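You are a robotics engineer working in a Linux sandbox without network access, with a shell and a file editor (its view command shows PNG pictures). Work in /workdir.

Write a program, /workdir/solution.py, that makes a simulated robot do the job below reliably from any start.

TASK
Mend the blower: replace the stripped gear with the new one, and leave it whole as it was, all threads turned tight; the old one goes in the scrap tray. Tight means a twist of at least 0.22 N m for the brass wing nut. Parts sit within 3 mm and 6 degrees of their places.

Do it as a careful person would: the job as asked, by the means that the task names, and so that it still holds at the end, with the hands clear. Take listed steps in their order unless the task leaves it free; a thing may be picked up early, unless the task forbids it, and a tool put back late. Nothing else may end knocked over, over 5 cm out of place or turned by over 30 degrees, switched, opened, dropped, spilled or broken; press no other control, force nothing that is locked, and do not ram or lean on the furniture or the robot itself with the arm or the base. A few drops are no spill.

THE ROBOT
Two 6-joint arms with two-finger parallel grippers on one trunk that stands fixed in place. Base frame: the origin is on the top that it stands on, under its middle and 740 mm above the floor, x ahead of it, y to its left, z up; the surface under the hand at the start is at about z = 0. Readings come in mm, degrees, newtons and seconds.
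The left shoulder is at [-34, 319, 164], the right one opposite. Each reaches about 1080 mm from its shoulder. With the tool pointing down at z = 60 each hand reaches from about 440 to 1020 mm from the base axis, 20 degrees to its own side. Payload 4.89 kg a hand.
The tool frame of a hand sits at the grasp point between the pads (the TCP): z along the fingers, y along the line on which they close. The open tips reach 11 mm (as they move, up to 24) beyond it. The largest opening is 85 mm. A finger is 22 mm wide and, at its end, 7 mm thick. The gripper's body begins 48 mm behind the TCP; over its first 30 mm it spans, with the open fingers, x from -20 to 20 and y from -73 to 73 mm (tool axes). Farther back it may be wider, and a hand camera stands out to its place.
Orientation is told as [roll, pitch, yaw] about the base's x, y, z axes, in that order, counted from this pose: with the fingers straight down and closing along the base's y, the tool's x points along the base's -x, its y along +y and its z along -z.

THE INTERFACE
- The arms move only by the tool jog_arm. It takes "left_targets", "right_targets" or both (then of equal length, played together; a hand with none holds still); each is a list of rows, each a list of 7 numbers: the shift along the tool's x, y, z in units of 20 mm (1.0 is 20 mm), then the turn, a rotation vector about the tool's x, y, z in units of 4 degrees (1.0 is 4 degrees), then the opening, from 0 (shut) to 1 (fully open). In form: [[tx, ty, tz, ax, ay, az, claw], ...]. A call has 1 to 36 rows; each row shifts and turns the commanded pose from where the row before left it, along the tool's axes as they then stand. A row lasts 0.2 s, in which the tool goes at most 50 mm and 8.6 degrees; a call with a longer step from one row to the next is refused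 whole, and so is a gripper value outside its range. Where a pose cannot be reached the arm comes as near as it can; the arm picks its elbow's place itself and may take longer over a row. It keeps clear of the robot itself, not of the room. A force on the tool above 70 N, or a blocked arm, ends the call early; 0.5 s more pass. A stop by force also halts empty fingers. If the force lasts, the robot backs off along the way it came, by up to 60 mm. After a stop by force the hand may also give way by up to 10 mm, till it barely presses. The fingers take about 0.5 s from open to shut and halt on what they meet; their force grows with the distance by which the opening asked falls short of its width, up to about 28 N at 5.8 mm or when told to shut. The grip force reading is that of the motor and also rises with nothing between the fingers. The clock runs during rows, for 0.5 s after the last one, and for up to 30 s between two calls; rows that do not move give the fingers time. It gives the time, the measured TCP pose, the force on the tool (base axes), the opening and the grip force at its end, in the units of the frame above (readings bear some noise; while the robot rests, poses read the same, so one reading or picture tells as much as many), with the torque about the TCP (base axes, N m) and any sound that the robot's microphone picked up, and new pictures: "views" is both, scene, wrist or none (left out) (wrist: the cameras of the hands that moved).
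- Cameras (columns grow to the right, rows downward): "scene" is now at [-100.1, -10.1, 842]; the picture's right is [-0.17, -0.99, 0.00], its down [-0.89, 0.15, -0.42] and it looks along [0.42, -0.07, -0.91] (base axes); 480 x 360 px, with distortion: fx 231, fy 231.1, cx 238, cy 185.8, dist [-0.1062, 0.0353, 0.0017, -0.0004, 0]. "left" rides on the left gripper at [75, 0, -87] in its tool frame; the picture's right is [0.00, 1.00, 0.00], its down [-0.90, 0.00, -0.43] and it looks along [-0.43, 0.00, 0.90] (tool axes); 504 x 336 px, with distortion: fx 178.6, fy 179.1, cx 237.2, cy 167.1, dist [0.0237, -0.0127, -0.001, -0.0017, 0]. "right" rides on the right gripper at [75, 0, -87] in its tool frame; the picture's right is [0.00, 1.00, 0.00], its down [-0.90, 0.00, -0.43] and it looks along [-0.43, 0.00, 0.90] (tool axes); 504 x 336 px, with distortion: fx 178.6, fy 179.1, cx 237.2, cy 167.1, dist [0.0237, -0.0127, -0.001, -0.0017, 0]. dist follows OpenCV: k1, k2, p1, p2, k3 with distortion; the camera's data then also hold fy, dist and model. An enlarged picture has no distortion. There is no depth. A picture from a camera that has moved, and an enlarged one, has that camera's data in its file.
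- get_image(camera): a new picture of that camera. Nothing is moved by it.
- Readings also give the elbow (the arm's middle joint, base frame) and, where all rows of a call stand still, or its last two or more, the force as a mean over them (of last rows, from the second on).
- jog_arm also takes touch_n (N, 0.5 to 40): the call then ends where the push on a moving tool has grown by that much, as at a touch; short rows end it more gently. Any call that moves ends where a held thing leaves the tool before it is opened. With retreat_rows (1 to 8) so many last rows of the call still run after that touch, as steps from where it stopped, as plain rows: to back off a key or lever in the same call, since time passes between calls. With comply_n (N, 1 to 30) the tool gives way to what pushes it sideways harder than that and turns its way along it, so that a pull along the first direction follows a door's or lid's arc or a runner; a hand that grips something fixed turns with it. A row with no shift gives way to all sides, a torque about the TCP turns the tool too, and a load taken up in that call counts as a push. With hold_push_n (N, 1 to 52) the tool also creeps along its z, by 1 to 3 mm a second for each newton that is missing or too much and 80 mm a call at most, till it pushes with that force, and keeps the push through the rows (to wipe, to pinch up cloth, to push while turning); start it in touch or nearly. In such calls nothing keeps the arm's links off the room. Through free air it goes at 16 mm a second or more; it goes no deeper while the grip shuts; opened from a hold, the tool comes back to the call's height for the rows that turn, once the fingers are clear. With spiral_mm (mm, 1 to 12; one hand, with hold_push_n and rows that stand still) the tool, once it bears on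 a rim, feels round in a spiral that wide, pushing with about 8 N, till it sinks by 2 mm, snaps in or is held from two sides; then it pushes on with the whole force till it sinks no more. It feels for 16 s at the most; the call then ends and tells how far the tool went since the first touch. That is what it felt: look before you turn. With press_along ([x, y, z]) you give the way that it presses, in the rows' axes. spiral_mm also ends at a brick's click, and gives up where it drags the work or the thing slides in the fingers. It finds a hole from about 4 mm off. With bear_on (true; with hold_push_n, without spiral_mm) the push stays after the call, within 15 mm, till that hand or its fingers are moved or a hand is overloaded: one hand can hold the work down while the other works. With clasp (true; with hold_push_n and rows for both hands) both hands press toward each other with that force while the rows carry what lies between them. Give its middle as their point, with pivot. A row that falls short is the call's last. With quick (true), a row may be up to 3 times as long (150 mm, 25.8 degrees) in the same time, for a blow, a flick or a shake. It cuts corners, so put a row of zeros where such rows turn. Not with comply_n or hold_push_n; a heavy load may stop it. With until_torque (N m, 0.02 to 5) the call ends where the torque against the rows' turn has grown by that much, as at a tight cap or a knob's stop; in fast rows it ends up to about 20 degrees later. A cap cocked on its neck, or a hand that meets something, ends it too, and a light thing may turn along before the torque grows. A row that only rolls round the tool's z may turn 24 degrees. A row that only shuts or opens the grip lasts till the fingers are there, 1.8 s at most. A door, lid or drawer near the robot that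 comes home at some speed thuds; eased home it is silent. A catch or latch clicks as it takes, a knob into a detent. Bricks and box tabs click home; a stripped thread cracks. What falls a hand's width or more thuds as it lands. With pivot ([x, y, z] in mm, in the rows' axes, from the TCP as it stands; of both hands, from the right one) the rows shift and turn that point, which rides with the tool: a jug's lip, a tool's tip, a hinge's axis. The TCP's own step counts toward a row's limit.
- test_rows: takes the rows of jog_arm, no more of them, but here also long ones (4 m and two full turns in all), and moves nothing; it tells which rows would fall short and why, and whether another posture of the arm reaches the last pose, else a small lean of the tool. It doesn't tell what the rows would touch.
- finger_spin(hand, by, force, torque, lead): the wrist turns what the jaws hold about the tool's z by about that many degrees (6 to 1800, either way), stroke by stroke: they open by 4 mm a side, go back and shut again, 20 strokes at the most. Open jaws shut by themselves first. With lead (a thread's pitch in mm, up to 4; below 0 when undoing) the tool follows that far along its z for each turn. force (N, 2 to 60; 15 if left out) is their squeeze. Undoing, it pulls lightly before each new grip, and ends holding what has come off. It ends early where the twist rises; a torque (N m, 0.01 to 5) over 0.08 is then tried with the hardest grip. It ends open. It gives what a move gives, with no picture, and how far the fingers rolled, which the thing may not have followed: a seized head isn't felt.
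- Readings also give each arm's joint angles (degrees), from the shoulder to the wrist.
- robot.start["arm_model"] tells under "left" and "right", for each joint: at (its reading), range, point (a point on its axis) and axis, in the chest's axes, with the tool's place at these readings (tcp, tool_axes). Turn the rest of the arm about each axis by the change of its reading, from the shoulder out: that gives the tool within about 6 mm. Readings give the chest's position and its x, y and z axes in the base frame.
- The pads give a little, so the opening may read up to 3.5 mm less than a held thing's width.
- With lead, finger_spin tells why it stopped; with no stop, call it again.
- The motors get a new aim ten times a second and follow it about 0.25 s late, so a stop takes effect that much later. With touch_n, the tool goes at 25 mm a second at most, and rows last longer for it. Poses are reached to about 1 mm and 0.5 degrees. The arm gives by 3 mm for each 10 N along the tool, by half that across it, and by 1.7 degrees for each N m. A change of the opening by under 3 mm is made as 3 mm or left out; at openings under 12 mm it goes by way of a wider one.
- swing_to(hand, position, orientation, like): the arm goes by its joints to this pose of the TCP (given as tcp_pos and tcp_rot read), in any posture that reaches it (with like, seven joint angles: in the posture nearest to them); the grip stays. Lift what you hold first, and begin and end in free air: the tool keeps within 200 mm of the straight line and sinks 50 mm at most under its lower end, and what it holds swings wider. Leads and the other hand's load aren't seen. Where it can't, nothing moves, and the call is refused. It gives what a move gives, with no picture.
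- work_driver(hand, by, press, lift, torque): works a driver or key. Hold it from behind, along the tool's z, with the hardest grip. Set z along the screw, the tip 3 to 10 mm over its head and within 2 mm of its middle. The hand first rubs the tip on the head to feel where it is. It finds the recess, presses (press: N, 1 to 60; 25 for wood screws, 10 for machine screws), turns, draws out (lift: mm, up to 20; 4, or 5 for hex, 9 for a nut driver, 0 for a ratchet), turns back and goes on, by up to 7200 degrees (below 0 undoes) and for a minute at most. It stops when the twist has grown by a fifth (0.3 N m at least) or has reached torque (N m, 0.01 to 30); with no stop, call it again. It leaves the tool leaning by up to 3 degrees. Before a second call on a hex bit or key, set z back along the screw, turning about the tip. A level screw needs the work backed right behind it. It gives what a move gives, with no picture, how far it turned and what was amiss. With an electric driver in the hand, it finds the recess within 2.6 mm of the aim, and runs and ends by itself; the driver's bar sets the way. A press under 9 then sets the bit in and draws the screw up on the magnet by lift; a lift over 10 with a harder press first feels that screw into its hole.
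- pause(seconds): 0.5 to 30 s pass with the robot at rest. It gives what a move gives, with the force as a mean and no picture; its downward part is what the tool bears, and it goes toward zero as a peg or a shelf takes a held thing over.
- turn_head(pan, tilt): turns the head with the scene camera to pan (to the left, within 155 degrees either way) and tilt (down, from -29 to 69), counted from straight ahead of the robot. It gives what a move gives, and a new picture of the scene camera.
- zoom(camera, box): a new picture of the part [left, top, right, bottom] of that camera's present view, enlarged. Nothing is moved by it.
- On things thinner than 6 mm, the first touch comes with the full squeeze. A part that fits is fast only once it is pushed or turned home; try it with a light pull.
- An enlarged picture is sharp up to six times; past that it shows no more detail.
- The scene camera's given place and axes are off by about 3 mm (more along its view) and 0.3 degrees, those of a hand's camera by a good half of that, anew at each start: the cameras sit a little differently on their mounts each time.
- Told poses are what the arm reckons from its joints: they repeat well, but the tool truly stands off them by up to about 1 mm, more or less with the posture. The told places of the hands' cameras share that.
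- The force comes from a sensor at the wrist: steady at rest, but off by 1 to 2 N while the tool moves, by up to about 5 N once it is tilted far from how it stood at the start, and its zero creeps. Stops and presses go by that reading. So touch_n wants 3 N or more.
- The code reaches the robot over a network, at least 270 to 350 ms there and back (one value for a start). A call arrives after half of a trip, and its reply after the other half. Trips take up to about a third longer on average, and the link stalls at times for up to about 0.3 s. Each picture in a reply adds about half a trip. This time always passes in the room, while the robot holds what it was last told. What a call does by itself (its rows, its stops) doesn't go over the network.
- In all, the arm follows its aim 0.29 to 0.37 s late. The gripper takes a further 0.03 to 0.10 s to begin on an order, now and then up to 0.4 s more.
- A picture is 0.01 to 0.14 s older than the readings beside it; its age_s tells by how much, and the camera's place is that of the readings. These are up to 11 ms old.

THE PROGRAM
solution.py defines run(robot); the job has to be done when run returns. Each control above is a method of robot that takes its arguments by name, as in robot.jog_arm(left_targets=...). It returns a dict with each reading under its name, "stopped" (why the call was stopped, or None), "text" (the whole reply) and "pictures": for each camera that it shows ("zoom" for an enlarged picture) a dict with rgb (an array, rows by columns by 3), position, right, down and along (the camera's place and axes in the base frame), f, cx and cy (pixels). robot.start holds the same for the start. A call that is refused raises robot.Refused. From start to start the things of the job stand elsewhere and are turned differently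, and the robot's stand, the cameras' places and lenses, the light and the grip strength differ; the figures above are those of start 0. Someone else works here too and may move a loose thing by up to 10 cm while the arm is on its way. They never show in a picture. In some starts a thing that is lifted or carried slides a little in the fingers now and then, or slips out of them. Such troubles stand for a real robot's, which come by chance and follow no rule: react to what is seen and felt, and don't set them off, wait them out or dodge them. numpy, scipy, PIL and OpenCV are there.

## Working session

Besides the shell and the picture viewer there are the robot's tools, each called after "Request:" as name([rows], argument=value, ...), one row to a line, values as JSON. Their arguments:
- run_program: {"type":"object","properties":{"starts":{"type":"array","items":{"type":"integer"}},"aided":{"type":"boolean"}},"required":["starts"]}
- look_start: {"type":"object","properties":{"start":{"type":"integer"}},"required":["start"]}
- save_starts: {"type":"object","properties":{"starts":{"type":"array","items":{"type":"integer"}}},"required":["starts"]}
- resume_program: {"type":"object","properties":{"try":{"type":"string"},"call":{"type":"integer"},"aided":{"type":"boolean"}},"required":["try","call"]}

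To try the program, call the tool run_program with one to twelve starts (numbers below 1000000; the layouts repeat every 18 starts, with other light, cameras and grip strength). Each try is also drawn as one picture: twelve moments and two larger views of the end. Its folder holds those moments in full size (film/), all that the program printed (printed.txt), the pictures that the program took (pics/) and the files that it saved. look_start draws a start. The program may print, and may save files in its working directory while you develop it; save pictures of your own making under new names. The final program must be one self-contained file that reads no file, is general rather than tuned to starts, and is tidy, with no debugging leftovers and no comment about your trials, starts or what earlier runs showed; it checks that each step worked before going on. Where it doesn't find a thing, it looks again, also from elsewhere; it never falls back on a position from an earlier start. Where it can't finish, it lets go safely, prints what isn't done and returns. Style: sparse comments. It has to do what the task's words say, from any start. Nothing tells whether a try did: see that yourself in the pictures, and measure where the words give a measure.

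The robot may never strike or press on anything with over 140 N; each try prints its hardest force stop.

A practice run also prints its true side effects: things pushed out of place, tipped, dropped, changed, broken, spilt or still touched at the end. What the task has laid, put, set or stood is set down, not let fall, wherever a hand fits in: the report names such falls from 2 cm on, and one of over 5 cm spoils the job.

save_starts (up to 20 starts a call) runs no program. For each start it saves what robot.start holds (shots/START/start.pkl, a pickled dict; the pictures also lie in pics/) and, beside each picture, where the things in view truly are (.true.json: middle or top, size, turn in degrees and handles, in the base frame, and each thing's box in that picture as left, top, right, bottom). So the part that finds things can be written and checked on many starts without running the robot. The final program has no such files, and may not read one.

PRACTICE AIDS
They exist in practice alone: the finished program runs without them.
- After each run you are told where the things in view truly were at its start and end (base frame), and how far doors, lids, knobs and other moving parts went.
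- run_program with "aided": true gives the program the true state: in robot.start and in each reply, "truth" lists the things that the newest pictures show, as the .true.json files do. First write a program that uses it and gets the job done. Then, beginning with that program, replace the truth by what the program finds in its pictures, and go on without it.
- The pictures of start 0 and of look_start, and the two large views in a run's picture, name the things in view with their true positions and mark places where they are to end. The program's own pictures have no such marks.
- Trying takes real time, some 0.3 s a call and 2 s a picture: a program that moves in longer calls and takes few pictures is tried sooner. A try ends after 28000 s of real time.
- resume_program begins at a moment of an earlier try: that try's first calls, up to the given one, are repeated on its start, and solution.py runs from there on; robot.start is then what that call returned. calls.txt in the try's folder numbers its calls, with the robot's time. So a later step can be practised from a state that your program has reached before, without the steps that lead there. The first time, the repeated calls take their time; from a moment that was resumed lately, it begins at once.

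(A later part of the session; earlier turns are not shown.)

```bash
cd /workdir; cat src/e_vision.py src/e_wtable.py src/f_arm.py
```

```text
# ---------------------------------------------------------------- finding shapes in pictures

class Picture:
    """A picture with its camera. mount is the camera's correction, shared by all its pictures."""

    def __init__(self, data, mount=np.zeros(6), screen=None):
        self.rgb, self.mount, self.screen = data['rgb'], mount, screen
        self.told = frame(*data['position'])
        self.told[:3, :3] = Rotation.from_matrix(np.c_[data['right'], data['down'], data['along']]).as_matrix()
        self.focal = float(data['f']), float(data.get('fy', data['f']))
        self.centre = float(data['cx']), float(data['cy'])
        self.lens = [float(k) for k in data.get('dist', [])]
        self.size = np.array(self.rgb.shape[1::-1])
        log = np.log(self.rgb.astype(np.float32) + 15)
        layers = [log.mean(2), 1.5 * (log[..., 0] - log[..., 1]), 1.2 * (log[..., 2] - log[..., 1])]
        self.layers = cv2.GaussianBlur(np.dstack(layers), (0, 0), 0.9)

    @property
    def eye(self):
        return nudged(self.told, self.mount)

    def project(self, x, y, z):
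        """Column and row of points in the camera's frame."""
        z = np.maximum(z, 1)
        x, y = x / z, y / z
        if any(self.lens):
            k1, k2, p1, p2 = self.lens[:4]
            x, y = np.clip(x, -2, 2), np.clip(y, -2, 2)
            r2 = x * x + y * y
            radial = 1 + k1 * r2 + k2 * r2 * r2
            x, y = (x * radial + 2 * p1 * x * y + p2 * (r2 + 2 * x * x),
                    y * radial + 2 * p2 * x * y + p1 * (r2 + 2 * y * y))
        return x * self.focal[0] + self.centre[0], y * self.focal[1] + self.centre[1]

    def pixels(self, points, eye=None):
        return np.stack(self.project(*np.moveaxis(apply(inv(self.eye if eye is None else eye), points), -1, 0)), -1)

    def shows(self, pixels, border=4):
        return np.all((pixels > border) & (pixels < self.size - 1 - border), axis=-1)

    def scale(self, point):
        """Pixels to a millimetre there."""
        return self.focal[0] / max(apply(inv(self.eye), point)[2], 1.0)

    def trace(self, shape, pose, count, screened=True):
        """Points (in the shape's frame) on the edges in sight, with their pixels and the edges' normals."""
        eye = self.eye[:3, 3]
        points, along = shape.seen_from(apply(inv(pose), eye), count)
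        pixels = self.pixels(apply(pose, points))
        tangent = unit(self.pixels(apply(pose, points + 0.1 * along)) - pixels)
        keep = np.ones(len(points), bool)
        if screened:
            keep = self.shows(pixels)
            if self.screen is not None:
                keep &= ~self.screen.hides(apply(pose, points), eye, grown=1.2)
        return points[keep], pixels[keep], tangent[keep] @ [[0, -1], [1, 0]]

    def crossings(self, pixels, normals, reach):
        """Where edges lie along the normals, and how plain they are (0 to 1)."""
        steps = np.arange(-reach - 2, reach + 3)
        line = pixels[:, None] + normals[:, None] * steps[None, :, None]
        profile = 0
        for aside in (-2, 0, 2):
            at = (line + aside * (normals @ [[0, 1], [-1, 0]])[:, None]).astype(np.float32)
            profile = profile + cv2.remap(self.layers, at, None, cv2.INTER_LINEAR, borderMode=cv2.BORDER_REPLICATE)
        slope = np.linalg.norm(profile[:, 2:] - profile[:, :-2], axis=2) / 6
        a, b, c = slope[:, :-2], slope[:, 1:-1], slope[:, 2:]
        peak = (b > a) & (b >= c)
        return steps[2:-2] + peak * 0.5 * (a - c) / np.minimum(a - 2 * b + c, -1e-9), peak * plainness(b)

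    def edge_maps(self, spread):
        """For each of eight directions, how much nearer an edge is than in the surroundings."""
        dx, dy = (cv2.Sobel(self.layers, cv2.CV_32F, *order, ksize=3) / 8 for order in ((1, 0), (0, 1)))
        xx, yy, xy = (dx * dx).sum(2), (dy * dy).sum(2), (dx * dy).sum(2)
        angle, slope = 0.5 * np.arctan2(2 * xy, xx - yy), np.sqrt(xx + yy)
        u, v = np.meshgrid(*(np.arange(n, dtype=np.float32) for n in self.size))
        edge = plainness(slope)
        for side in (-1, 1):
            edge *= slope >= cv2.remap(slope, u + side * np.cos(angle), v + side * np.sin(angle), cv2.INTER_LINEAR)
        maps = []
        for k in range(8):
            one = (edge * np.cos(angle - k * np.pi / 8) ** 12).astype(np.float32)
            near = np.minimum(cv2.GaussianBlur(one, (0, 0), spread) * 2.5 * spread, 1)
            maps.append(near - 0.7 * cv2.GaussianBlur(near, (0, 0), 3 * spread + 4))
        maps = np.array(maps)
        maps[:, [0, -1]] = 0
        return maps


def plainness(slope):
    return slope ** 2 / (slope ** 2 + 0.015 ** 2) * np.minimum(1, (slope / 0.06) ** 0.3)


def evidence(picture, shape, pose):
    """The share of the shape's edges that the picture shows at this pose, beyond what chance gives."""
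    _, pixels, normals = picture.trace(shape, pose, 400)
    if len(pixels) < 40:
        return 0.0
    slack = max(1.0, 0.3 * picture.scale(apply(pose, shape.corners.mean(0))))
    offsets, weights = picture.crossings(pixels, normals, int(9 * slack))
    hits = [(weights * np.exp(-0.5 * (offsets / slack - k) ** 2)).max(1).mean() for k in (0, -7, -4, 4, 7)]
    return float(hits[0] - np.mean(hits[1:]))


def fit(views, pose, doubt, start=2.0, about=np.eye(4), mount_doubt=None):
    """Lay the shapes' edges onto those in the pictures; views are pairs of a picture and a shape.

    doubt: how far (3 mm, 3 degrees) the pose may be off, along the axes of about (in the shape's frame).
    start: how far (mm) the edges may be off at first. With mount_doubt the camera's mount is found too.
    """
    spread = np.r_[doubt, mount_doubt if mount_doubt is not None else []]
    mount, first = views[0][0].mount, views[0][0].mount.copy()
    prior, x = np.diag(1 / spread ** 2), np.zeros(len(spread))

    def placed(values):
        return nudged(pose @ about, values[:6]) @ inv(about)

    def project(picture, points, values):
        eye = nudged(picture.told, first + values[6:]) if mount_doubt is not None else None
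        return picture.pixels(apply(placed(values), points), eye)

    scale = np.mean([p.scale(apply(pose, s.corners.mean(0))) for p, s in views])
    last = max(1.1, 0.22 * scale)
    for slack in np.r_[np.geomspace(np.clip(start * scale, 2 * last, 14), last, 7), last]:
        slopes, offsets, weights = [], [], []
        for picture, shape in views:
            points, pixels, normals = picture.trace(shape, placed(x), 450)
            if len(points) < 10:
                continue
            moved = [project(picture, points, x + 0.01 * e) - pixels for e in np.eye(len(x))]
            slopes.append(np.sum(np.array(moved) * normals, 2).T / 0.01)
            offset, weight = picture.crossings(pixels, normals, int(3 * slack) + 1)
            offsets.append(offset)
            weights.append(weight)
        if not slopes:
            break
        J, offsets, weights = np.vstack(slopes), np.vstack(offsets), np.vstack(weights)
        step = np.zeros(len(x))
        for _ in range(6):
            share = weights * np.exp(-0.5 * ((offsets - (J @ step)[:, None]) / slack) ** 2)
            total = share.sum(1)
            aim = (share * offsets).sum(1) / np.maximum(total, 1e-9)
            JW = J.T * (total / (total + 0.15) * np.minimum(share.max(1) + 0.2, 1)) / (4 * slack ** 2)
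            step = np.linalg.solve(JW @ J + prior, JW @ aim - prior @ x)
        x = x + step
        if mount_doubt is not None:
            mount[:] = first + x[6:]
    return placed(x)


ON_TABLE = np.array([8, 8, 0.3, 0.1, 0.1, 10])


def grid(centre, reach, step):
    axis = np.arange(-int(reach / step), int(reach / step) + 1) * step
    spots = np.stack(np.meshgrid(axis, axis), -1).reshape(-1, 2)
    return spots[np.linalg.norm(spots, axis=1) <= reach + 1e-6] + np.asarray(centre)[:2]


def matches(picture, maps, shape, attitude, shifts):
    """How well the shape's edges lie on those of the maps, for each shift of it."""
    centre = shifts.mean(0)
    points, _, normals = picture.trace(shape, frame(*centre) @ attitude, 120, screened=False)
    if not len(points):
        return np.zeros(len(shifts))
    seen = inv(picture.eye)
    local = np.float32(apply(seen @ attitude, points).T)[:, None] + np.float32(seen[:3, :3] @ shifts.T)[..., None]
    u, v = picture.project(*local)
    turn = np.round(np.arctan2(normals[:, 1], normals[:, 0]) / np.pi * 8) % 8
    height = maps.shape[1]
    row = np.clip(v, 0, height - 1) + np.float32(turn * height)
    return cv2.remap(maps.reshape(8 * height, -1), u, row, cv2.INTER_NEAREST).mean(1)


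def search(pictures, shape, spots, step, yaws, rest=np.eye(4), tries=4):
    """The pose on the table that the pictures bear out best, and its evidence."""
    middle = np.r_[spots.mean(0), apply(rest, shape.corners)[:, 2].mean()]
    shifts = np.c_[spots, np.zeros(len(spots))]
    patch = np.unique(np.round((spots - middle[:2]) / 90), axis=0, return_inverse=True)[1].ravel()
    scores = np.zeros((len(yaws), len(spots)))
    for picture in pictures:
        maps = picture.edge_maps(max(1.2, 0.6 * step * picture.scale(middle)))
        for (i, yaw), k in itertools.product(enumerate(yaws), range(patch.max() + 1)):
            scores[i, patch == k] += matches(picture, maps, shape, frame(yaw=yaw) @ rest, shifts[patch == k])
    found = []
    for _ in range(tries):
        i, k = np.unravel_index(scores.argmax(), scores.shape)
        pose = fit([(picture, shape) for picture in pictures], frame(*spots[k], 0, yaws[i]) @ rest, ON_TABLE, 0.7 * step,
                   about=inv(rest))
        found.append((pose, np.mean([evidence(picture, shape, pose) for picture in pictures])))
        alike = np.abs(wrap(np.asarray(yaws) - yaws[i])) < 15
        scores[np.ix_(alike, np.linalg.norm(spots - spots[k], axis=1) < 2.5 * step)] = -2
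    return max(found, key=lambda one: one[1])


def search_freely(pictures, shape, turns, shifts, step):
    """Likely poses, with their evidence, of a shape that may be turned in any of those ways."""
    maps = [picture.edge_maps(max(1.2, 0.6 * step * picture.scale(shifts.mean(0)))) for picture in pictures]
    leads = []
    for attitude in turns:
        above = shifts[shifts[:, 2] + apply(attitude, shape.corners)[:, 2].min() > -2 * step]
        if len(above):
            scores = sum(matches(picture, one, shape, attitude, above) for picture, one in zip(pictures, maps))
            leads.append((scores.max(), frame(*above[scores.argmax()]) @ attitude))
    views, about = [(picture, shape) for picture in pictures], frame(*shape.corners.mean(0))
    for _, pose in sorted(leads, key=lambda lead: -lead[0])[:24]:
        for start in (step, step / 2):
            pose = fit(views, pose, [5, 5, 5, 10, 10, 10], start, about)
        yield pose, np.mean([evidence(picture, shape, pose) for picture in pictures])


# ---------------------------------------------------------------- the table

CELL = 4.0
CELLS = np.stack(np.meshgrid(np.arange(-260, 900, CELL), np.arange(-860, 860, CELL), indexing='ij'), -1)
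TABLE_SIZE = np.array([900.0, 1220.0])
MIDDLE = (np.abs(CELLS[..., 0] - 250) < 180) & (np.abs(CELLS[..., 1]) < 480)


def disc(radius):
    return cv2.getStructuringElement(cv2.MORPH_ELLIPSE, (2 * int(radius / CELL) + 1,) * 2)


def cell_of(points):
    index = np.round((np.asarray(points)[..., :2] - CELLS[0, 0]) / CELL).astype(int)
    return tuple(np.moveaxis(np.clip(index, 0, np.array(CELLS.shape[:2]) - 1), -1, 0))


def tints(picture, z):
    """The picture laid over the table's cells, as masks for the parts' colours and votes (-1 to 1) for its own."""
    pixels = picture.pixels(np.dstack([CELLS, np.full(CELLS.shape[:2], z)]))
    rgb = cv2.remap(cv2.GaussianBlur(picture.rgb.astype(np.float32), (0, 0), 0.7), pixels.astype(np.float32), None,
                    cv2.INTER_LINEAR)
    seen = picture.shows(pixels, 1)
    red, green, blue = np.log(cv2.GaussianBlur(rgb, (0, 0), 0.8) + 3).transpose(2, 0, 1)
    # Sun and shade change the warmth of a colour, but hardly its leaning to green.
    warmth, greenness = red - blue, green - 0.52 * red - 0.48 * blue
    usual = seen & MIDDLE if np.sum(seen & MIDDLE) > 500 else seen
    shade = np.percentile(warmth[usual], 25)
    greenness -= np.median(greenness[usual])
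    warmer, bluer, redder = (layer - cv2.GaussianBlur(layer, (0, 0), 10) for layer in (warmth, blue, red - green))
    likeness = np.where(warmth > -0.2, np.clip(cv2.GaussianBlur(greenness, (0, 0), 1.3) / 0.02 + 1, -1, 1), -1)
    glare = (rgb.max(2) > 240) & (green - blue > 0.02)
    return {'table': seen * np.where(glare, 1, likeness),
            'green': seen & (greenness > 0.012) & (red - green < shade / 2 - 0.11) & (warmth > -0.22),
            'red': seen & (greenness < -0.18) & (warmth > 0.2),
            'brown': seen & (greenness > -0.13) & (warmer > 0.07) & (redder > 0.05) & (bluer < -0.02),
            'gold': seen & (greenness > -0.07) & (warmth > shade + 0.1) & (warmer > 0.12) & (bluer < -0.08)}


def patches(mask, least):
    """The cells of each patch with at least that area (mm2), the largest first."""
    count, labels, stats, _ = cv2.connectedComponentsWithStats(cv2.morphologyEx(np.uint8(mask), cv2.MORPH_CLOSE, disc(8)))
    areas = stats[:, cv2.CC_STAT_AREA] * CELL ** 2
    return [labels == k for k in sorted(range(1, count), key=lambda k: -areas[k]) if areas[k] >= least]


class Table:
    """How far inside the table's edges each cell lies, and how far from anything that isn't bare table."""

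    def __init__(self, picture, balls):
        masks = tints(picture, 0)
        likeness = np.where(masks['red'], 1, masks['table'])
        top = patches(cv2.morphologyEx(np.uint8(likeness > 0), cv2.MORPH_OPEN, disc(26)), 0)[0]
        for hole in patches(~top, 0):
            top |= hole & (hole.sum() * CELL ** 2 < 30000)
        eye, votes = picture.eye[:3, 3], np.float32(likeness)
        for *centre, radius in balls[balls[:, 2] < 450]:
            grown = eye[2] / (eye[2] - centre[2])
            cv2.circle(votes, [int(k) for k in cell_of(eye + (centre - eye) * grown)[::-1]],
                       int(radius * grown / CELL), 0, -1)
        _, middle, turn = max((self.placed(votes, turn) for turn in range(0, 180, 2)), key=lambda one: one[0])
        self.box = np.r_[middle, 10 * turn]  #dbg
        self.within = np.min(TABLE_SIZE / 2 - np.abs((CELLS - middle) @ frame(yaw=turn)[:2, :2]), axis=-1)
        self.bare = np.minimum(self.within, cv2.distanceTransform(np.uint8(top), cv2.DIST_L2, 5) * CELL)

    @staticmethod
    def placed(votes, turn):
        """The score and middle of the table so turned; the votes within it count, and their fall across its edges."""
        axis = np.arange(-1000, 1000, 3 * CELL)
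        spots = np.stack(np.meshgrid(axis, axis, indexing='ij'), -1) @ frame(yaw=-turn)[:2, :2] + [280, 0]
        turned = cv2.remap(votes, np.float32((spots - CELLS[0, 0]) / CELL)[..., ::-1].copy(), None, cv2.INTER_LINEAR)
        inner, whole, outer = (cv2.boxFilter(turned, -1, [int(side / 3 / CELL) | 1 for side in TABLE_SIZE[::-1] + more],
                                             normalize=False, borderType=cv2.BORDER_CONSTANT) for more in (-120, 0, 120))
        scores = 5 * whole - 2 * (inner + outer)
        return scores.max(), spots.reshape(-1, 2)[scores.argmax()], turn

    def aside(self, balls):
        """How much farther each ball may stand out over the table's edge."""
        return self.within[cell_of(balls)] - balls[:, 3] + 20

    def room(self, balls):
        """Beyond the table's edges, things may stand as high as the leaflet."""
        return float(np.maximum(self.aside(balls), balls[:, 2] - balls[:, 3] - 275).min())


# ---------------------------------------------------------------- talking to the robot

class Stuck(Exception):
    """A step can't be done as planned."""


class Link:
    """Makes the robot's calls and keeps the newest readings."""

    def __init__(self, robot):
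        self.robot, self.readings = robot, robot.start

    def __call__(self, control, **arguments):
        try:
            reply = getattr(self.robot, control)(**arguments)
        except self.robot.Refused as refusal:
            raise Stuck(f'{control} was refused: {refusal}')
        if 'left_tcp_pos' in reply:
            self.readings = reply
        return reply

    def zoom(self, camera, whole, points, margin, screen=None):
        """An enlarged picture of the points, given the camera's whole view."""
        pixels = whole.pixels(points)
        pad = margin * whole.scale(np.mean(points, axis=0))
        low, high = np.clip(pixels.min(0) - pad, 0, whole.size), np.clip(pixels.max(0) + pad, 0, whole.size)
        size = whole.size * np.clip(np.max((high - low) / whole.size), 1 / 6, 0.8)
        corner = np.clip((low + high - size) / 2, 0, whole.size - size)
        reply = self('zoom', camera=camera, box=[int(v) for v in (*corner, *(corner + size))])
        return Picture(reply['pictures']['zoom'], whole.mount, screen)


class Arm(Linkage):
    PARK = np.array([45.0, 100, 763, 0, 0, 0])

    def __init__(self, name, link):
        start = link.readings
        super().__init__(np.add(start['arm_model'][name]['point'][0], start['chest position']))
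        self.name, self.link = name, link
        self.opening = 85.0
        self.held, self.hold, self.idle_twist, self.mid_roll = None, None, 0.0, 0.0
        self.camera = Picture(start['pictures'][name], np.zeros(6))
        self.bracket = inv(self.at) @ self.camera.told
        self.calibrated = False

    def reading(self, what):
        return np.array(self.link.readings[f'{self.name}_{what}'], float)

    @property
    def at(self):
        return frame(*self.reading('tcp_pos'), *self.reading('tcp_rot')[::-1]) @ FLIP

    @property
    def gap(self):
        return float(self.reading('finger_gap'))

    @property
    def swing(self):
        return float(self.reading('joint angles')[0])

    @property
    def load(self):
        return carried(self.hold, self.held.balls) if self.held else NO_LOAD

    @property
    def state(self):
        """What the hand is like on its way: the gap, the load and the part held."""
        return self.gap if self.held else max(self.gap, self.opening), self.load, self.held

    def fold(self):
        """Draw the hand up over the shoulder, which stays as it is."""
        T = self.pose([self.swing, *self.PARK[1:]]) @ FLIP
        self.link('swing_to', hand=self.name, position=T[:3, 3].tolist(), orientation=[0, 0, yaw_of(T)],
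                  like=[self.swing, -20, 0, 42, 22, 90, 0])

    def row(self, step=np.zeros(6)):
        return [*(float(v) for v in np.asarray(step) / [20, 20, 20, 4, 4, 4]), self.opening / 85]

    def steps(self, way, pace, turn=8.0):
        """Poses along a way (of polar places), at most pace mm and turn degrees apart."""
        poses = [self.pose(way[0])]
        for a, b in zip(way, way[1:]):
            probe = [self.pose(a + (b - a) * t) for t in np.linspace(0, 1, 9)]
            moves = np.array([step_between(p, q) for p, q in zip(probe, probe[1:])])
            longest = np.linalg.norm(moves.reshape(-1, 2, 3), axis=2).max(0) * 8
            count = int(np.ceil(max(longest[0] / pace, longest[1] / turn) - 1e-3))
            poses += [self.pose(a + (b - a) * (k + 1) / count) for k in range(count)]
        return poses

    def rows(self, way, pace, turn=8.0):
        poses = self.steps(way, pace, turn)
        return [self.row(step_between(a, b)) for a, b in zip(poses, poses[1:])] or [self.row()]

    def jog(self, rows, **options):
        """Run the rows; tells why they stopped early, if they did."""
        stopped = None
        while rows and not stopped:
            stopped = self.link('jog_arm', **{f'{self.name}_targets': rows[:36]}, **options)['stopped']
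            rows = rows[36:]
        if self.held and self.opening == 0 and self.gap < 3:
            raise Stuck(f'the {self.held.name} has slipped out')
        return stopped

    def can(self, way):
        for pace in (60, 120, 240):
            rows = self.rows(way, pace, pace / 4)
            if len(rows) <= 36:
                return 'fall short' not in self.link('test_rows', **{f'{self.name}_targets': rows})['text']
        return False

    def follow(self, way, pace, turn=8.0):
        for _ in range(2):
            stopped = self.jog(self.rows(way, pace, turn) + [self.row()])
            off = norm(step_between(self.at, self.pose(way[-1]))[:3])
            if stopped or off > 25:
                break
            if off < 5:
                return
            way = [self.polar(self.at), way[-1]]
        raise Stuck(f'the {self.name} hand did not arrive: {stopped or "it fell short"}')

    def move(self, goal, pace=15.0):
        self.follow([self.polar(self.at), self.polar(goal)], pace, 6.0)

    def settle(self, goal):
        for _ in range(2):
            off = step_between(self.at, goal)
            if max(norm(off[:3]), norm(off[3:])) > 0.75:
                self.move(goal, pace=5)

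    def creep(self, by, touch, gently=12.0, way=UP):
        """Go that far along the way, the last stretch gently; tells whether the hand met something."""
        ahead = way @ self.at[:3, :3] * np.sign(by)
        rows, slow = [], min(abs(by), gently)
        for length, pace in ((abs(by) - slow, 5), (slow, 2)):
            count = int(np.ceil(length / pace))
            rows += [self.row(np.r_[ahead * length / count, 0, 0, 0]) for _ in range(count)]
        return bool(self.jog(rows + [self.row()], touch_n=touch))

    def grip(self, opening):
        self.opening = opening
        self.jog([self.row()])

    def rest(self):
        """The force on the tool, standing still."""
        self.jog([self.row()] * 2)
        return self.reading('ft_force')

    def look(self, points, margin, screen):
        self.camera.told = self.at @ self.bracket
        screen.add(gripper_shape(self.gap), self.at, drawn=False)
        return self.link.zoom(self.name, self.camera, points, margin, screen)
```

```bash
cd /workdir; cat src/g_space.py; cat src/h_bench.py | head -200
```

```text
# ---------------------------------------------------------------- keeping clear

class Space:
    """Finds poses and ways that keep an arm clear of the robot and of the things on the table."""

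    def __init__(self, arms, things):
        self.arms, self.things, self.table = arms, things, None
        self.parked = {}

    def other(self, arm):
        return self.arms[arm is self.arms[0]]

    def note_parked(self, arm):
        self.parked[arm] = np.vstack([arm.links(arm.polar(arm.at)), arm.foot, carried(arm.at, HAND),
                                      carried(arm.at, finger_balls(85))])

    def rooms(self, arm, polar, gap, load, skipped=None, touched=()):
        """What is left of the margins: five on the robot, one for each thing, and the table's last."""
        rooms = np.full(len(self.things) + 6, 1000.0)
        links, T = arm.links(polar), arm.pose(polar)
        hand, fingers, load = (carried(T, balls) for balls in (HAND, finger_balls(gap), load))
        body, own = np.vstack([links, hand, fingers, load]), np.vstack([links[:10], arm.foot])
        floor = min((balls[:, 2] - balls[:, 3]).min() for balls in (links, hand))
        rooms[:5] = (10 * arm.slack(polar),
                     min(room_between(hand, own) - 32, room_between(links[-7:], arm.foot) - 32, floor - 5),
                     room_between(np.vstack([fingers, load]), own) - 20,
                     room_between(body, MAST) - 15, room_between(body, self.parked[self.other(arm)]) - 25)
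        for k, thing in enumerate(self.things, 5):
            if thing.pose is None or thing is skipped:
                continue
            distances = thing.distances(body)
            rooms[k] = distances[:len(links)].min() - 15
            if thing not in touched:
                rooms[k] = min(rooms[k], distances.min() - 5)
            elif distances[len(links):][:len(hand)].min() < 0:
                rooms[k] = -1
        if self.table:
            rooms[-1] = self.table.room(np.vstack([links[-5:], hand, fingers, load]))
        return rooms

    def swings(self, arm, swing, skipped):
        """Whether the shoulder, which lies low, can get round to that swing."""
        balls = arm.sweep(arm.swing, swing)
        gaps = [thing.distances(balls) for thing in self.things if thing.pose is not None and thing is not skipped]
        return all(gap.min() >= min(15, gap[0] - 1) for gap in gaps)

    def strain(self, arm, T, gap, load=NO_LOAD, skipped=None, touched=()):
        """How ill the pose suits the arm; infinite where it can't be taken."""
        polar = arm.polar(T)
        if arm.slack(polar) < 0 or not self.swings(arm, polar[0], skipped):
            return np.inf
        rooms = self.rooms(arm, polar, gap, load, skipped, touched)
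        if rooms[:-1].min() < 0:
            return np.inf
        stretched = arm.slack(polar + [0, 25, 0, 0, 0, 0]) < 0
        return np.clip(30 - rooms, 0, 60).sum() / 2 + 40 * stretched + (polar[5] / 45) ** 2

    def vantage(self, arm, point, height, roll=0.0):
        """A pose at that height over the table from which the hand's camera sees the point, or None."""
        best, found = np.inf, None
        for spot in sorted(grid(point, 200, 50), key=lambda s: norm(s - point[:2])):
            polar = arm.polar(frame(*spot, height) @ FLIP)
            for turned in (0, 30, -30, 60, -60):
                cost = norm(spot - point[:2]) / 2 + abs(turned) / 2
                if cost < best:
                    T = arm.pose([*polar[:5], roll + turned])
                    if self.table and self.table.aside(np.vstack([arm.links(polar)[-5:], carried(T, HAND)])).min() < 0:
                        continue
                    cost += self.strain(arm, T, arm.gap if arm.held else 85, arm.load, arm.held)
                    if cost < best and self.passable(arm, arm.at, T, arm.state):
                        best, found = cost, T
        return found

    @staticmethod
    def ways(arm, start, goal):
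        def lifted(polar, z, out=None):
            polar = np.array([polar[0], out or polar[1], max(polar[2], z + TOOL - arm.base[2]), *polar[3:]])
            while arm.slack(polar) < 0 and polar[1] > 400:
                polar[1] -= 20
            return polar

        yield [start, goal]
        for z in (130, 180, 240, 330, 430):
            yield [start, lifted(start, z), lifted(goal, z), goal]
        for z, out in [*itertools.product((130, 240, 330, 430), (420, 600, 320)), (560, 250), (685, 100)]:
            rise = min(z, 330)
            yield [start, lifted(start, rise), lifted(start, z, out), lifted(goal, z, out), lifted(goal, rise), goal]
        for z, (first, last) in itertools.product((180, 240, 330, 430), ((0, 0.7), (0.3, 1), (0.3, 0.7))):
            yield [start, *(lifted(start + (goal - start) * share, z) for share in (first, last)), goal]

    def routes(self, arm, start, goal, state):
        """Ways between polar places that keep clear, those with ample room first."""
        first, last = self.rooms(arm, start, *state), self.rooms(arm, goal, *state)
        least = np.minimum(0, np.minimum(first, last) - 1)
        ample = np.r_[[4] * 5, [22] * len(self.things), 0]
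        narrow = []
        for way in self.ways(arm, start, goal) if last[0] >= 0 else ():
            places, run = [start], [0.0]
            for a, b in zip(way, way[1:]):
                length = norm((b - a) * [np.radians(max(a[1], b[1]) + 100), 1, 1, 3, 3, 1.5])
                count = int(np.ceil(length / 20))
                places += [a + (b - a) * (k + 1) / count for k in range(count)]
                run += [run[-1] + length * (k + 1) / count for k in range(count)]
            lack = 0.0
            for place, gone in zip(places, run):
                rooms = self.rooms(arm, place, *state)
                if np.any(rooms[:-1] < least[:-1]):
                    break
                wanted = np.minimum(ample, np.minimum(first + 0.3 * gone, last + 0.3 * (run[-1] - gone)))
                lack = max(lack, (wanted - rooms)[:-1].max(), (wanted[-1] - rooms[-1] - 20) / 4)
            else:
                if lack < 3:
                    yield way
                else:
                    narrow.append((lack + run[-1] / 300, way))
        yield from (way for _, way in sorted(narrow, key=lambda item: item[0]))

    def passable(self, arm, start, goal, state):
        return next(self.routes(arm, arm.polar(start), arm.polar(goal), state), None) is not None

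    def go(self, arm, goal, pace=30.0):
        """Move to the pose along a clear way; tells whether there is one."""
        for way in itertools.islice(self.routes(arm, arm.polar(arm.at), arm.polar(goal), arm.state), 6):
            if arm.can(way):
                print('  go', arm.name, np.round(goal[:3, 3]), np.round(way[-1]), len(way), round(max(w[2] for w in way) - 78))  #dbg
                arm.follow(way, pace)
                return True
            print('  refused way', [np.round(w) for w in way])  #dbg
        return False

    def park(self, arm):
        start = arm.polar(arm.at)
        for swing in (arm.PARK[0], (arm.PARK[0] + start[0]) / 2, start[0]):
            goal = np.r_[swing, arm.PARK[1:]]
            if norm(goal - start) < 12 or self.go(arm, arm.pose(goal), pace=45):
                return self.note_parked(arm)
        raise Stuck(f'no clear way to park the {arm.name} arm')

    def free_spots(self, arm, part, shared):
        """Places on the table to lay the part's middle, the roomiest first. Shared ones suit both arms."""
        cells = CELLS[::5, ::5].reshape(-1, 2)
        points = np.c_[cells, np.full(len(cells), 10.0), np.zeros(len(cells))]
        free = [thing.distances(points) for thing in self.things if thing.pose is not None and thing is not part]
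        free = np.min([*free, self.table.bare[cell_of(cells)] - 15], axis=0) - part.radius
        score = np.minimum(free, 75) - 0.04 * np.linalg.norm(cells - arm.at[:2, 3], axis=1)
        for one in self.arms:
            away = np.linalg.norm(cells - one.base[:2], axis=1)
            score -= np.maximum(0, np.maximum(480 - away, away - 780)) * (0.6 if one is arm or shared else 0.05)
            score -= 0.4 * np.maximum(0, 330 - away)
        score -= 0.5 * np.maximum(0, 220 - cells[:, 0])
        score[free < min(10, 70 - part.radius)] = -np.inf
        while score.max() > -np.inf:
            spot = cells[score.argmax()]
            yield spot
            score[np.linalg.norm(cells - spot, axis=1) < 50] = -np.inf


# ---------------------------------------------------------------- knowing where things are

LIKELY, SURE = 0.19, 0.32


class Gone(Stuck):
    """A thing isn't where it was last seen."""

    def __init__(self, thing):
        super().__init__(f'the {thing.name} is not where it was')
        self.thing = thing


class Bench:
    """The robot at its table, and what it has seen there."""

    def __init__(self, robot):
        self.link = Link(robot)
        self.arms = [Arm(name, self.link) for name in ('left', 'right')]
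        self.arm, self.missed = None, []
        self.old, self.new = make_gear('stripped gear', 'brown', 0.35), make_gear('new gear', 'gold', 0.5)
        self.cover, self.nut, self.crank = make_cover(), make_nut(), make_crank()
        self.tray, self.leaflet = make_tray(), make_leaflet()
        self.blower = Blower({self.old: self.old.seat, self.cover: self.cover.seat, self.nut: frame(z=NUT_DOWN),
                              self.crank: self.crank.seat @ frame(pitch=3)})
        self.parts = [self.new, self.old, self.cover, self.nut, self.crank]
        self.things = [self.blower, self.tray, self.leaflet, *self.parts]
        self.space = Space(self.arms, self.things)

    @property
    def held(self):
        return self.arm and self.arm.held

    def place(self, thing, pose):
        thing.pose = pose
        self.blower.update()

    def use(self, arm):
        """Only one arm works at a time; the other is parked."""
        if self.arm and self.arm is not arm:
            self.space.park(self.arm)
        self.arm = arm

    def standing(self, but):
        """The things that stand by themselves."""
        return [thing for thing in self.things
                if thing.pose is not None and thing not in (but, self.held) and thing not in self.blower.parts]

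    def screen(self, thing):
        """What may hide the thing."""
        shape = Shape()
        if self.held is not thing and thing not in self.blower.parts:
            shape = self.surroundings(thing)
            if self.held:
                shape.add(self.held.shape, self.arm.at @ self.arm.hold, drawn=False)
        return shape

    def look(self, thing, pose, margin):
        return self.arm.look(apply(pose, thing.shape.corners), margin, self.screen(thing))

    def overview(self, pan=0):
        self.use(None)
        return Picture(self.link('turn_head', pan=pan, tilt=66)['pictures']['scene'], np.zeros(6))

    def survey(self):
        for arm in self.arms:
            arm.fold()
            self.space.note_parked(arm)
        self.seek(self.blower)
        for arm in self.arms:
            self.space.park(arm)
        whole = self.overview()
        self.space.table = Table(whole, np.vstack([*self.space.parked.values(), MAST]))
        self.find_leaflet(whole)
        for thing in (self.tray, self.new):
            self.seek(thing)

    def leaflets(self, view):
        """Poses at which the leaflet may stand, each with the evidence of its outline and of the print within."""
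        spots = CELLS[::3, ::3][self.space.table.within[::3, ::3] > 130]
        face = np.array([[z / 2, y, z] for z in np.linspace(25, 240, 6) for y in np.linspace(-185, 185, 9)])
        busy = cv2.blur(np.float32(cv2.cornerMinEigenVal(view.layers[..., 0], 5, 3) > 0.018 ** 2), (9, 9))

        def printed(faces):
            """The share of each face that the picture shows busy with print, and the face's size there."""
            pixels = np.float32(view.pixels(faces))
            size = np.sqrt(np.abs(np.linalg.det(pixels[:, [0, 8]] - pixels[:, [-1, -9]])))
            return cv2.remap(busy, pixels, None, cv2.INTER_LINEAR).mean(1), size

        shifts = np.c_[spots, np.zeros(len(spots))][:, None]
        seen = (printed(apply(frame(yaw=yaw), face) + shifts) for yaw in range(-90, 91, 10))
        hopes = np.max([(share - 0.3) * size for share, size in seen], 0)
        for _ in range(5):
            away = np.linalg.norm(spots - spots[hopes.argmax()], axis=1)
            hopes[away < 110] = -np.inf
            pose, score = search([view], self.leaflet.shape, spots[away < 75], 12, range(-90, 91, 5), tries=5)
            yield pose, score * printed(apply(pose, face)[None])[0][0]

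    def find_leaflet(self, whole):
        """The leaflet, if there is one, is in the arms' way."""
        best = 0.13
        for pan in (0, -25, 25):
            for pose, score in self.leaflets(self.overview(pan) if pan else whole):
                print('leaflet', np.round(pose[:2, 3]), round(yaw_of(pose)), round(score, 2))  #dbg
                if score > best:
                    best, self.leaflet.pose = score, pose
            if best > 0.24:
                return

    def tiles(self):
        """Places that cover the table between them."""
        on = self.space.table.within > -20 if self.space.table else MIDDLE
        return sorted(CELLS[::45, ::45][on[::45, ::45]], key=lambda cell: norm(cell - [300, 0]))

    def hover(self, centre, height, roll=0.0, exact=False):
        """Bring a hand's camera over the place, calibrated if exact; tells whether that could be done."""
        arms = sorted(self.arms, key=lambda arm: (not arm.calibrated, arm is not self.arm))
        for arm in [self.arm] if self.held else arms:
            arm.opening = 0 if arm.held else 85
            pose = self.space.vantage(arm, centre, height, roll)
            if pose is not None:
                self.use(arm)
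                if exact and not arm.calibrated and not self.held:
                    self.calibrate(self.blower)
                if self.space.go(arm, pose):
                    return True
        return False

    def from_above(self, centre):
        """A hand camera's whole view from over the place, or None."""
        if not self.hover(centre, 290):
            return None
        return Picture(self.link('get_image', camera=self.arm.name)['pictures'][self.arm.name], self.arm.camera.mount)

    def lookouts(self, thing):
        """Whole views in which to look for the thing, each with places to comb."""
        if thing.pose is not None:
            last = apply(thing.pose, thing.middle)[:2]
            yield self.from_above(last), [last]
        if not self.held:
            whole = self.overview()
            yield whole, []
            if self.space.table and thing is not self.blower:
                behind = self.blower.pose[:2, 3] + 110 * unit(self.blower.pose[:2, 3] - whole.eye[:2, 3])
                yield self.from_above(behind), [behind]
            yield self.overview(), self.tiles()
            for pan in (30, -30):
                yield self.overview(pan), []
        for tile in self.tiles() if self.space.table else ():
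            yield self.from_above(tile), [tile]

    def find(self, thing):
        """Look for the thing standing on the table, from one place after another; tells whether it was found."""
        shape = self.blower.rough if thing is self.blower else thing.shape
        step = 8 if thing is self.blower else 4 if thing.radius > 50 else 3
        yaws = np.arange(0, thing.period, 5 if thing.period < 90 else 8)
        for view, places in self.lookouts(thing):
            if view is None:
                continue
            # Shadows can make up an outline as plain as the tray's.
            leads = [(place, 128, SURE) for place in places if thing is not self.tray]
            if thing.colour:
                mask = tints(view, thing.middle[2])[thing.colour] & self.vacant(thing, CELLS)
                leads[:0] = [(CELLS[patch].mean(0), 15 + 0.6 * thing.radius, LIKELY)
                             for patch in patches(mask, thing.radius ** 2 / 6)[:3]]
            for centre, reach, enough in leads:
                spots = grid(centre, reach + norm(thing.middle[:2]), step)
                spots = spots[self.vacant(thing, spots)]
                if not len(spots):
                    continue
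                area = np.vstack([ring(reach + thing.radius, z, *centre, n=8) for z in (0, thing.middle[2])])
                if self.arm:
                    picture = self.arm.look(area, 0, self.screen(thing))
                else:
                    picture = self.link.zoom('scene', view, area, 0, self.screen(thing))
                pose, score = search([picture], shape, spots, step, yaws, thing.rest)
                print('find', thing.name, self.arm and self.arm.name, np.round(centre), round(reach), '->', np.round(pose[:2, 3]), round(yaw_of(pose)), round(score, 2))  #dbg
                if score > enough:
                    thing.astray = False
                    self.place(thing, pose)
                    return True
        return False

    def vacant(self, thing, spots):
        """Which of the spots are on the table and not taken by something else."""
        flat = spots.reshape(-1, 2)
        free = np.ones(len(flat), bool)
        if self.space.table:
            free &= self.space.table.within[cell_of(flat)] > 0
        for other in self.standing(thing):
            if (thing, other) != (self.tray, self.old):
                free &= other.distances(np.c_[flat, np.full(len(flat), 10.0), np.zeros(len(flat))]) > 3
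        return free.reshape(spots.shape[:-1])

    def surroundings(self, part, but=()):
        shape = Shape()
        for thing in self.standing(part):
            if thing not in but:
```

```bash
cd /workdir; cat src/h_bench.py | tail -n +201
```

```text
                shape.add(self.blower.rough if thing is self.blower else thing.shape, thing.pose, drawn=False)
        return shape

    def sight_lines(self, view, part):
        """Lines (a point on the table and the camera's place) along which the view shows the part's colour."""
        known = self.surroundings(part, but=[self.tray] if part is self.cover else [self.tray, self.blower])
        for other in self.blower.parts if part is not self.cover else ():
            if other.colour != 'green':
                known.add(other.shape, other.pose, drawn=False)
        eye = view.eye[:3, 3]
        mask = tints(view, 0)[part.colour] & (self.space.table.within > 0)
        mask[mask] = ~known.hides(np.c_[CELLS[mask], np.zeros(mask.sum())], eye, grown=6)
        return [(np.r_[CELLS[patch].mean(0), 0], eye) for patch in patches(mask, part.spread ** 2 / 2.5)[:5]]

    @staticmethod
    def lying(part, pictures, line, reach):
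        """The best pose near the line, with its evidence, for each way in which the part can lie on the table."""
        step = max(3, part.spread / 7)
        for lie in part.lies:
            site = apply(lie, part.sites[0])
            spots = grid(line[np.abs(line[:, 2] - site[2]).argmin()], reach, step)
            yaws = np.arange(0, part.period if abs(lie[2, 2]) > 0.9 else 360, 5)
            yield search(pictures, part.shape, spots, step, yaws, frame(*-site[:2]) @ lie)

    def outline_near(self, part, spot):
        """Upright lines through the places round the spot where the hand's camera shows the part's outline."""
        picture = self.arm.look(ring(100 + part.radius, 0, *spot[:2]), 0, self.screen(part))
        found = [pose for pose, score in self.lying(part, [picture], spot[None], 100) if score > LIKELY]
        return [(foot, foot + 1000 * UP) for foot in (apply(pose, part.sites[0]) * [1, 1, 0] for pose in found)]

    def judge(self, part, pictures, line):
        """The pose along the line that the pictures bear out best and that something supports, with its evidence."""
        step, found = max(3, part.spread / 7), list(self.lying(part, pictures, line, part.spread + 10))
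        shifts = np.array([[*spot, point[2]] for point in line for spot in grid(point, part.spread, step)])
        turns = [T @ frame(*-part.sites[0]) for T in part.tumbles]
        found += [(pose, 0.85 * score) for pose, score in search_freely(pictures, part.shape, turns, shifts, step)]
        around, dots = self.surroundings(part), part.shape.dots(3)
        misfits = [max(0, abs(around.depth(apply(pose, dots))) - 2.5) / 4.5 for pose, _ in found]
        print('    ranks', ' '.join(f'{s:.2f}/{tilt_of(p):.0f}/{m:.1f}' for (p, s), m in zip(found[:12], misfits)))  #dbg
        found = [(pose, score * np.exp(-misfit ** 2)) for (pose, score), misfit in zip(found, misfits)]
        return max(found, key=lambda one: one[1])

    def inspect(self, part, foot, eye):
        """Look from two sides for the part, lying anyhow along that line. Gives its pose and the evidence."""
        line = foot + np.outer(np.arange(5, 150, max(4.5, part.spread / 5)), (eye - foot) / eye[2])
        line = line[(line[:, 2] < 60) | (self.blower.distances(np.c_[line, np.zeros(len(line))]) < 60)]
        reach = part.spread + np.linalg.norm(part.shape.corners - part.sites[0], axis=1).max()
        area = np.vstack([ring(reach, z, x, y, n=8) for x, y, z in line[[0, -1]]])
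        pictures = []
        for roll in (-80, 80):
            if self.hover(line.mean(0), line[-1, 2] + 50 + 0.6 * reach, roll, exact=True):
                pictures.append(self.arm.look(area, 0, self.screen(part)))
        if not pictures:
            return part.pose, 0.0
        pose, score = self.judge(part, pictures, line)
        return pose, score * (0.2 + 0.4 * len(pictures))

    def find_fallen(self, part):
        """Look for a part that may lie in any attitude, on the table or on other things; near where it fell first."""
        if part.fell is None:
            part.fell = apply(part.pose, part.sites[0]) * [1, 1, 0]
        fell, best, found, tried = part.fell, 0.0, None, []
        for count, (view, _) in enumerate(self.lookouts(part)):
            lines = [*(self.sight_lines(view, part) if view else ()), (fell, fell + 1000 * UP)]
            if view and not count:
                lines += self.outline_near(part, fell)
            for foot, eye in sorted(lines, key=lambda line: norm(line[0] - fell) + 110 * (line[0] is fell)):
                away = norm(foot - fell)
                if away < 200 + 100 * count and all(norm(foot - other) > part.spread for other in tried):
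                    tried.append(foot)
                    pose, score = self.inspect(part, foot, eye)
                    print('inspect', part.name, np.round(foot), round(away), '->', np.round(apply(pose, part.middle)), 'tilt', round(tilt_of(pose)), round(score, 2))  #dbg
                    best, found = max((best, found), (score / (1 + (away / 600) ** 2), pose), key=lambda one: one[0])
                    if best > 0.55 * part.clarity:
                        break
            if best > max(0.55 - 0.08 * count, 0.3) * part.clarity:
                self.file(part, found)
                return True
        return False

    def seek(self, thing):
        thing.lost = True
        self.blower.parts.pop(thing, None)
        self.blower.update()
        searches = [self.find]
        if thing in self.parts and thing.pose is not None:
            searches.insert(0 if thing.astray else 1, self.find_fallen)
        if not any(look_for(thing) for look_for in searches):
            raise Stuck(f'the {thing.name} is nowhere to be seen')
        thing.lost = False

    def file(self, part, pose):
        """Note whether the part sits on the blower, stands free on the table or lies astray."""
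        local, flat = inv(self.blower.pose) @ pose, pose @ inv(part.rest)
        off = step_between(part.seat, local)
        seated = (norm(off[:2]) < 2.5 and (-10 if part is self.nut else -3) < off[2] < 3 and tilt_of(local) < 6
                  and (part.period < 360 or abs(off[5]) < 10))
        free = min(other.distances(carried(pose, part.balls)).min() for other in self.standing(part)) > 0
        stands = free and abs(flat[2, 3]) < 4 and tilt_of(flat) < 7
        part.astray = not (seated or stands)
        print('file', part.name, 'seated', seated, 'stands', stands, 'free', free, np.round(off))  #dbg
        if seated:
            height = (local if part is self.nut else part.seat)[2, 3]
            self.blower.parts[part] = frame(*part.seat[:2, 3], height, yaw_of(local))
        self.place(part, frame(*flat[:2, 3], 0, yaw_of(flat)) @ part.rest if stands else pose)

    def sight(self, thing, reach=0):
        """Measure the thing with the working hand's camera; it may be off by reach. Gives the picture."""
        picture = self.look(thing, thing.pose, reach + 8)
        pose = thing.pose
        if reach:
            step = 1.5 + thing.radius / 80
            yaws = yaw_of(pose) + np.array([0, -5, 5, -10, 10][:3 if thing.radius > 70 else 5])
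            pose, _ = search([picture], thing.shape, grid(pose[:2, 3], reach, step), step, yaws, thing.rest)
        pose = fit([(picture, thing.shape)], pose, [3, 3, 0.3, 0.15, 0.15, 4], about=inv(thing.rest))
        score = evidence(picture, thing.shape, pose)
        print('  sight', thing.name, step_between(thing.pose, pose), round(score, 2))  #dbg
        if score < LIKELY:
            raise Gone(thing)
        self.place(thing, pose)
        return picture

    def calibrate(self, thing):
        """Find how the hand's camera sits on its mount, from views of the thing at several rolls."""
        arm, pictures, seen = self.arm, [], []
        top = max(thing.shape.corners[:, 2].max(), 60)
        arm.opening = 85
        for roll, above in ((-100, 45), (0, 95), (100, 45)):
            pose = self.space.vantage(arm, apply(thing.pose, thing.shape.corners.mean(0)), top + above, roll)
            if pose is not None and self.space.go(arm, pose):
                pictures.append(self.sight(thing, 25))
                seen.append(thing.pose[:2, 3])
        if len(pictures) > 1:
            slopes = np.vstack([np.c_[np.eye(2), -picture.told[:2, :3]] for picture in pictures])
            prior = np.c_[np.zeros((3, 2)), 0.1 * np.eye(3)]
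            found = np.linalg.lstsq(np.vstack([slopes, prior]), np.r_[np.ravel(seen), np.zeros(3)], rcond=None)[0]
            mount = arm.camera.mount
            mount[:3] += found[2:]
            pose = frame(*(found[:2] - seen[-1])) @ thing.pose
            for start in (3.0, 1.0):
                pose = fit([(picture, thing.shape) for picture in pictures], pose, [3, 3, 0.1, 0.1, 0.1, 3], start,
                           inv(thing.rest), mount_doubt=[3, 3, 3, 0.25, 0.25, 0.25])
            print('mount', arm.name, arm.camera.mount, [round(evidence(p, thing.shape, pose), 2) for p in pictures], pose[:3, 3], round(yaw_of(pose), 2), round(tilt_of(pose), 2))  #dbg
            if min(evidence(picture, thing.shape, pose) for picture in pictures) < LIKELY or norm(mount[:3]) > 10:
                mount[:] = 0
                raise Gone(thing)
            self.place(thing, pose)
            arm.calibrated = True

    def sight_on_blower(self, part, turned=0):
        """Measure a part that sits on the blower and may be turned by that much. Gives its pose there."""
        pose = part.pose
        picture = self.look(part, pose, 12)
        if turned:
            yaws = yaw_of(pose) + np.arange(-turned, turned + 1, 120 / part.radius)
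            rests = [inv(frame(*pose[:2, 3], 0, yaw_of(pose))) @ pose]
            if part is self.nut:
                rests = [frame(z=self.blower.pose[2, 3] + z) for z in np.linspace(NUT_DOWN, part.seat[2, 3], 5)]
            found = [search([picture], part.shape, grid(pose[:2, 3], 1, 1), 1.5, yaws, rest, tries=2) for rest in rests]
            pose = max(found, key=lambda one: one[1])[0]
        pose = fit([(picture, part.shape)], pose, [0.5, 0.5, 3, 1.5, 1.5, 4])
        score = evidence(picture, part.shape, pose)
        print('  on blower', part.name, step_between(self.blower.pose @ part.seat, pose), round(score, 2))  #dbg
        if score < LIKELY:
            raise Gone(part)
        self.blower.parts[part] = inv(self.blower.pose) @ pose
        self.blower.update()
        return self.blower.parts[part]

    def sight_held(self):
        """Measure how the part sits in the fingers, where it may have slid along them, swung or turned."""
        arm, part = self.arm, self.held
        picture = self.look(part, arm.at @ arm.hold, 12)
        tool, pads = picture.told @ inv(arm.bracket), frame(z=fingertip(part.width) - 6)
        best, hold, grip = -1.0, arm.hold, inv(arm.hold) @ pads
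        for swing, z, turn in itertools.product((0, -7, 7), (0, 5, -5), (0, -7, 7)):
            pose = nudged(tool @ pads, [0, 0, z, 0, swing, turn]) @ inv(grip)
            for start in (3.0, 1.5):
                pose = fit([(picture, part.shape)], pose, [0.3, 0.4, 2, 0.5, 3, 1.5], start, grip)
            slid = norm(step_between(tool @ pads, pose @ grip)[:3])
            score = evidence(picture, part.shape, pose) * (1 - slid / 30)
            if score > best:
                best, hold = score, inv(tool) @ pose
            if best > 0.85 * part.clarity:
                break
        print('  held', part.name, step_between(np.eye(4), hold @ inv(arm.hold)), round(best, 2), swing, z, turn, arm.gap)  #dbg
        if best < LIKELY or not part.fills(arm.gap):
            raise Stuck(f'the {part.name} has slid in the fingers')
        arm.hold = hold
```

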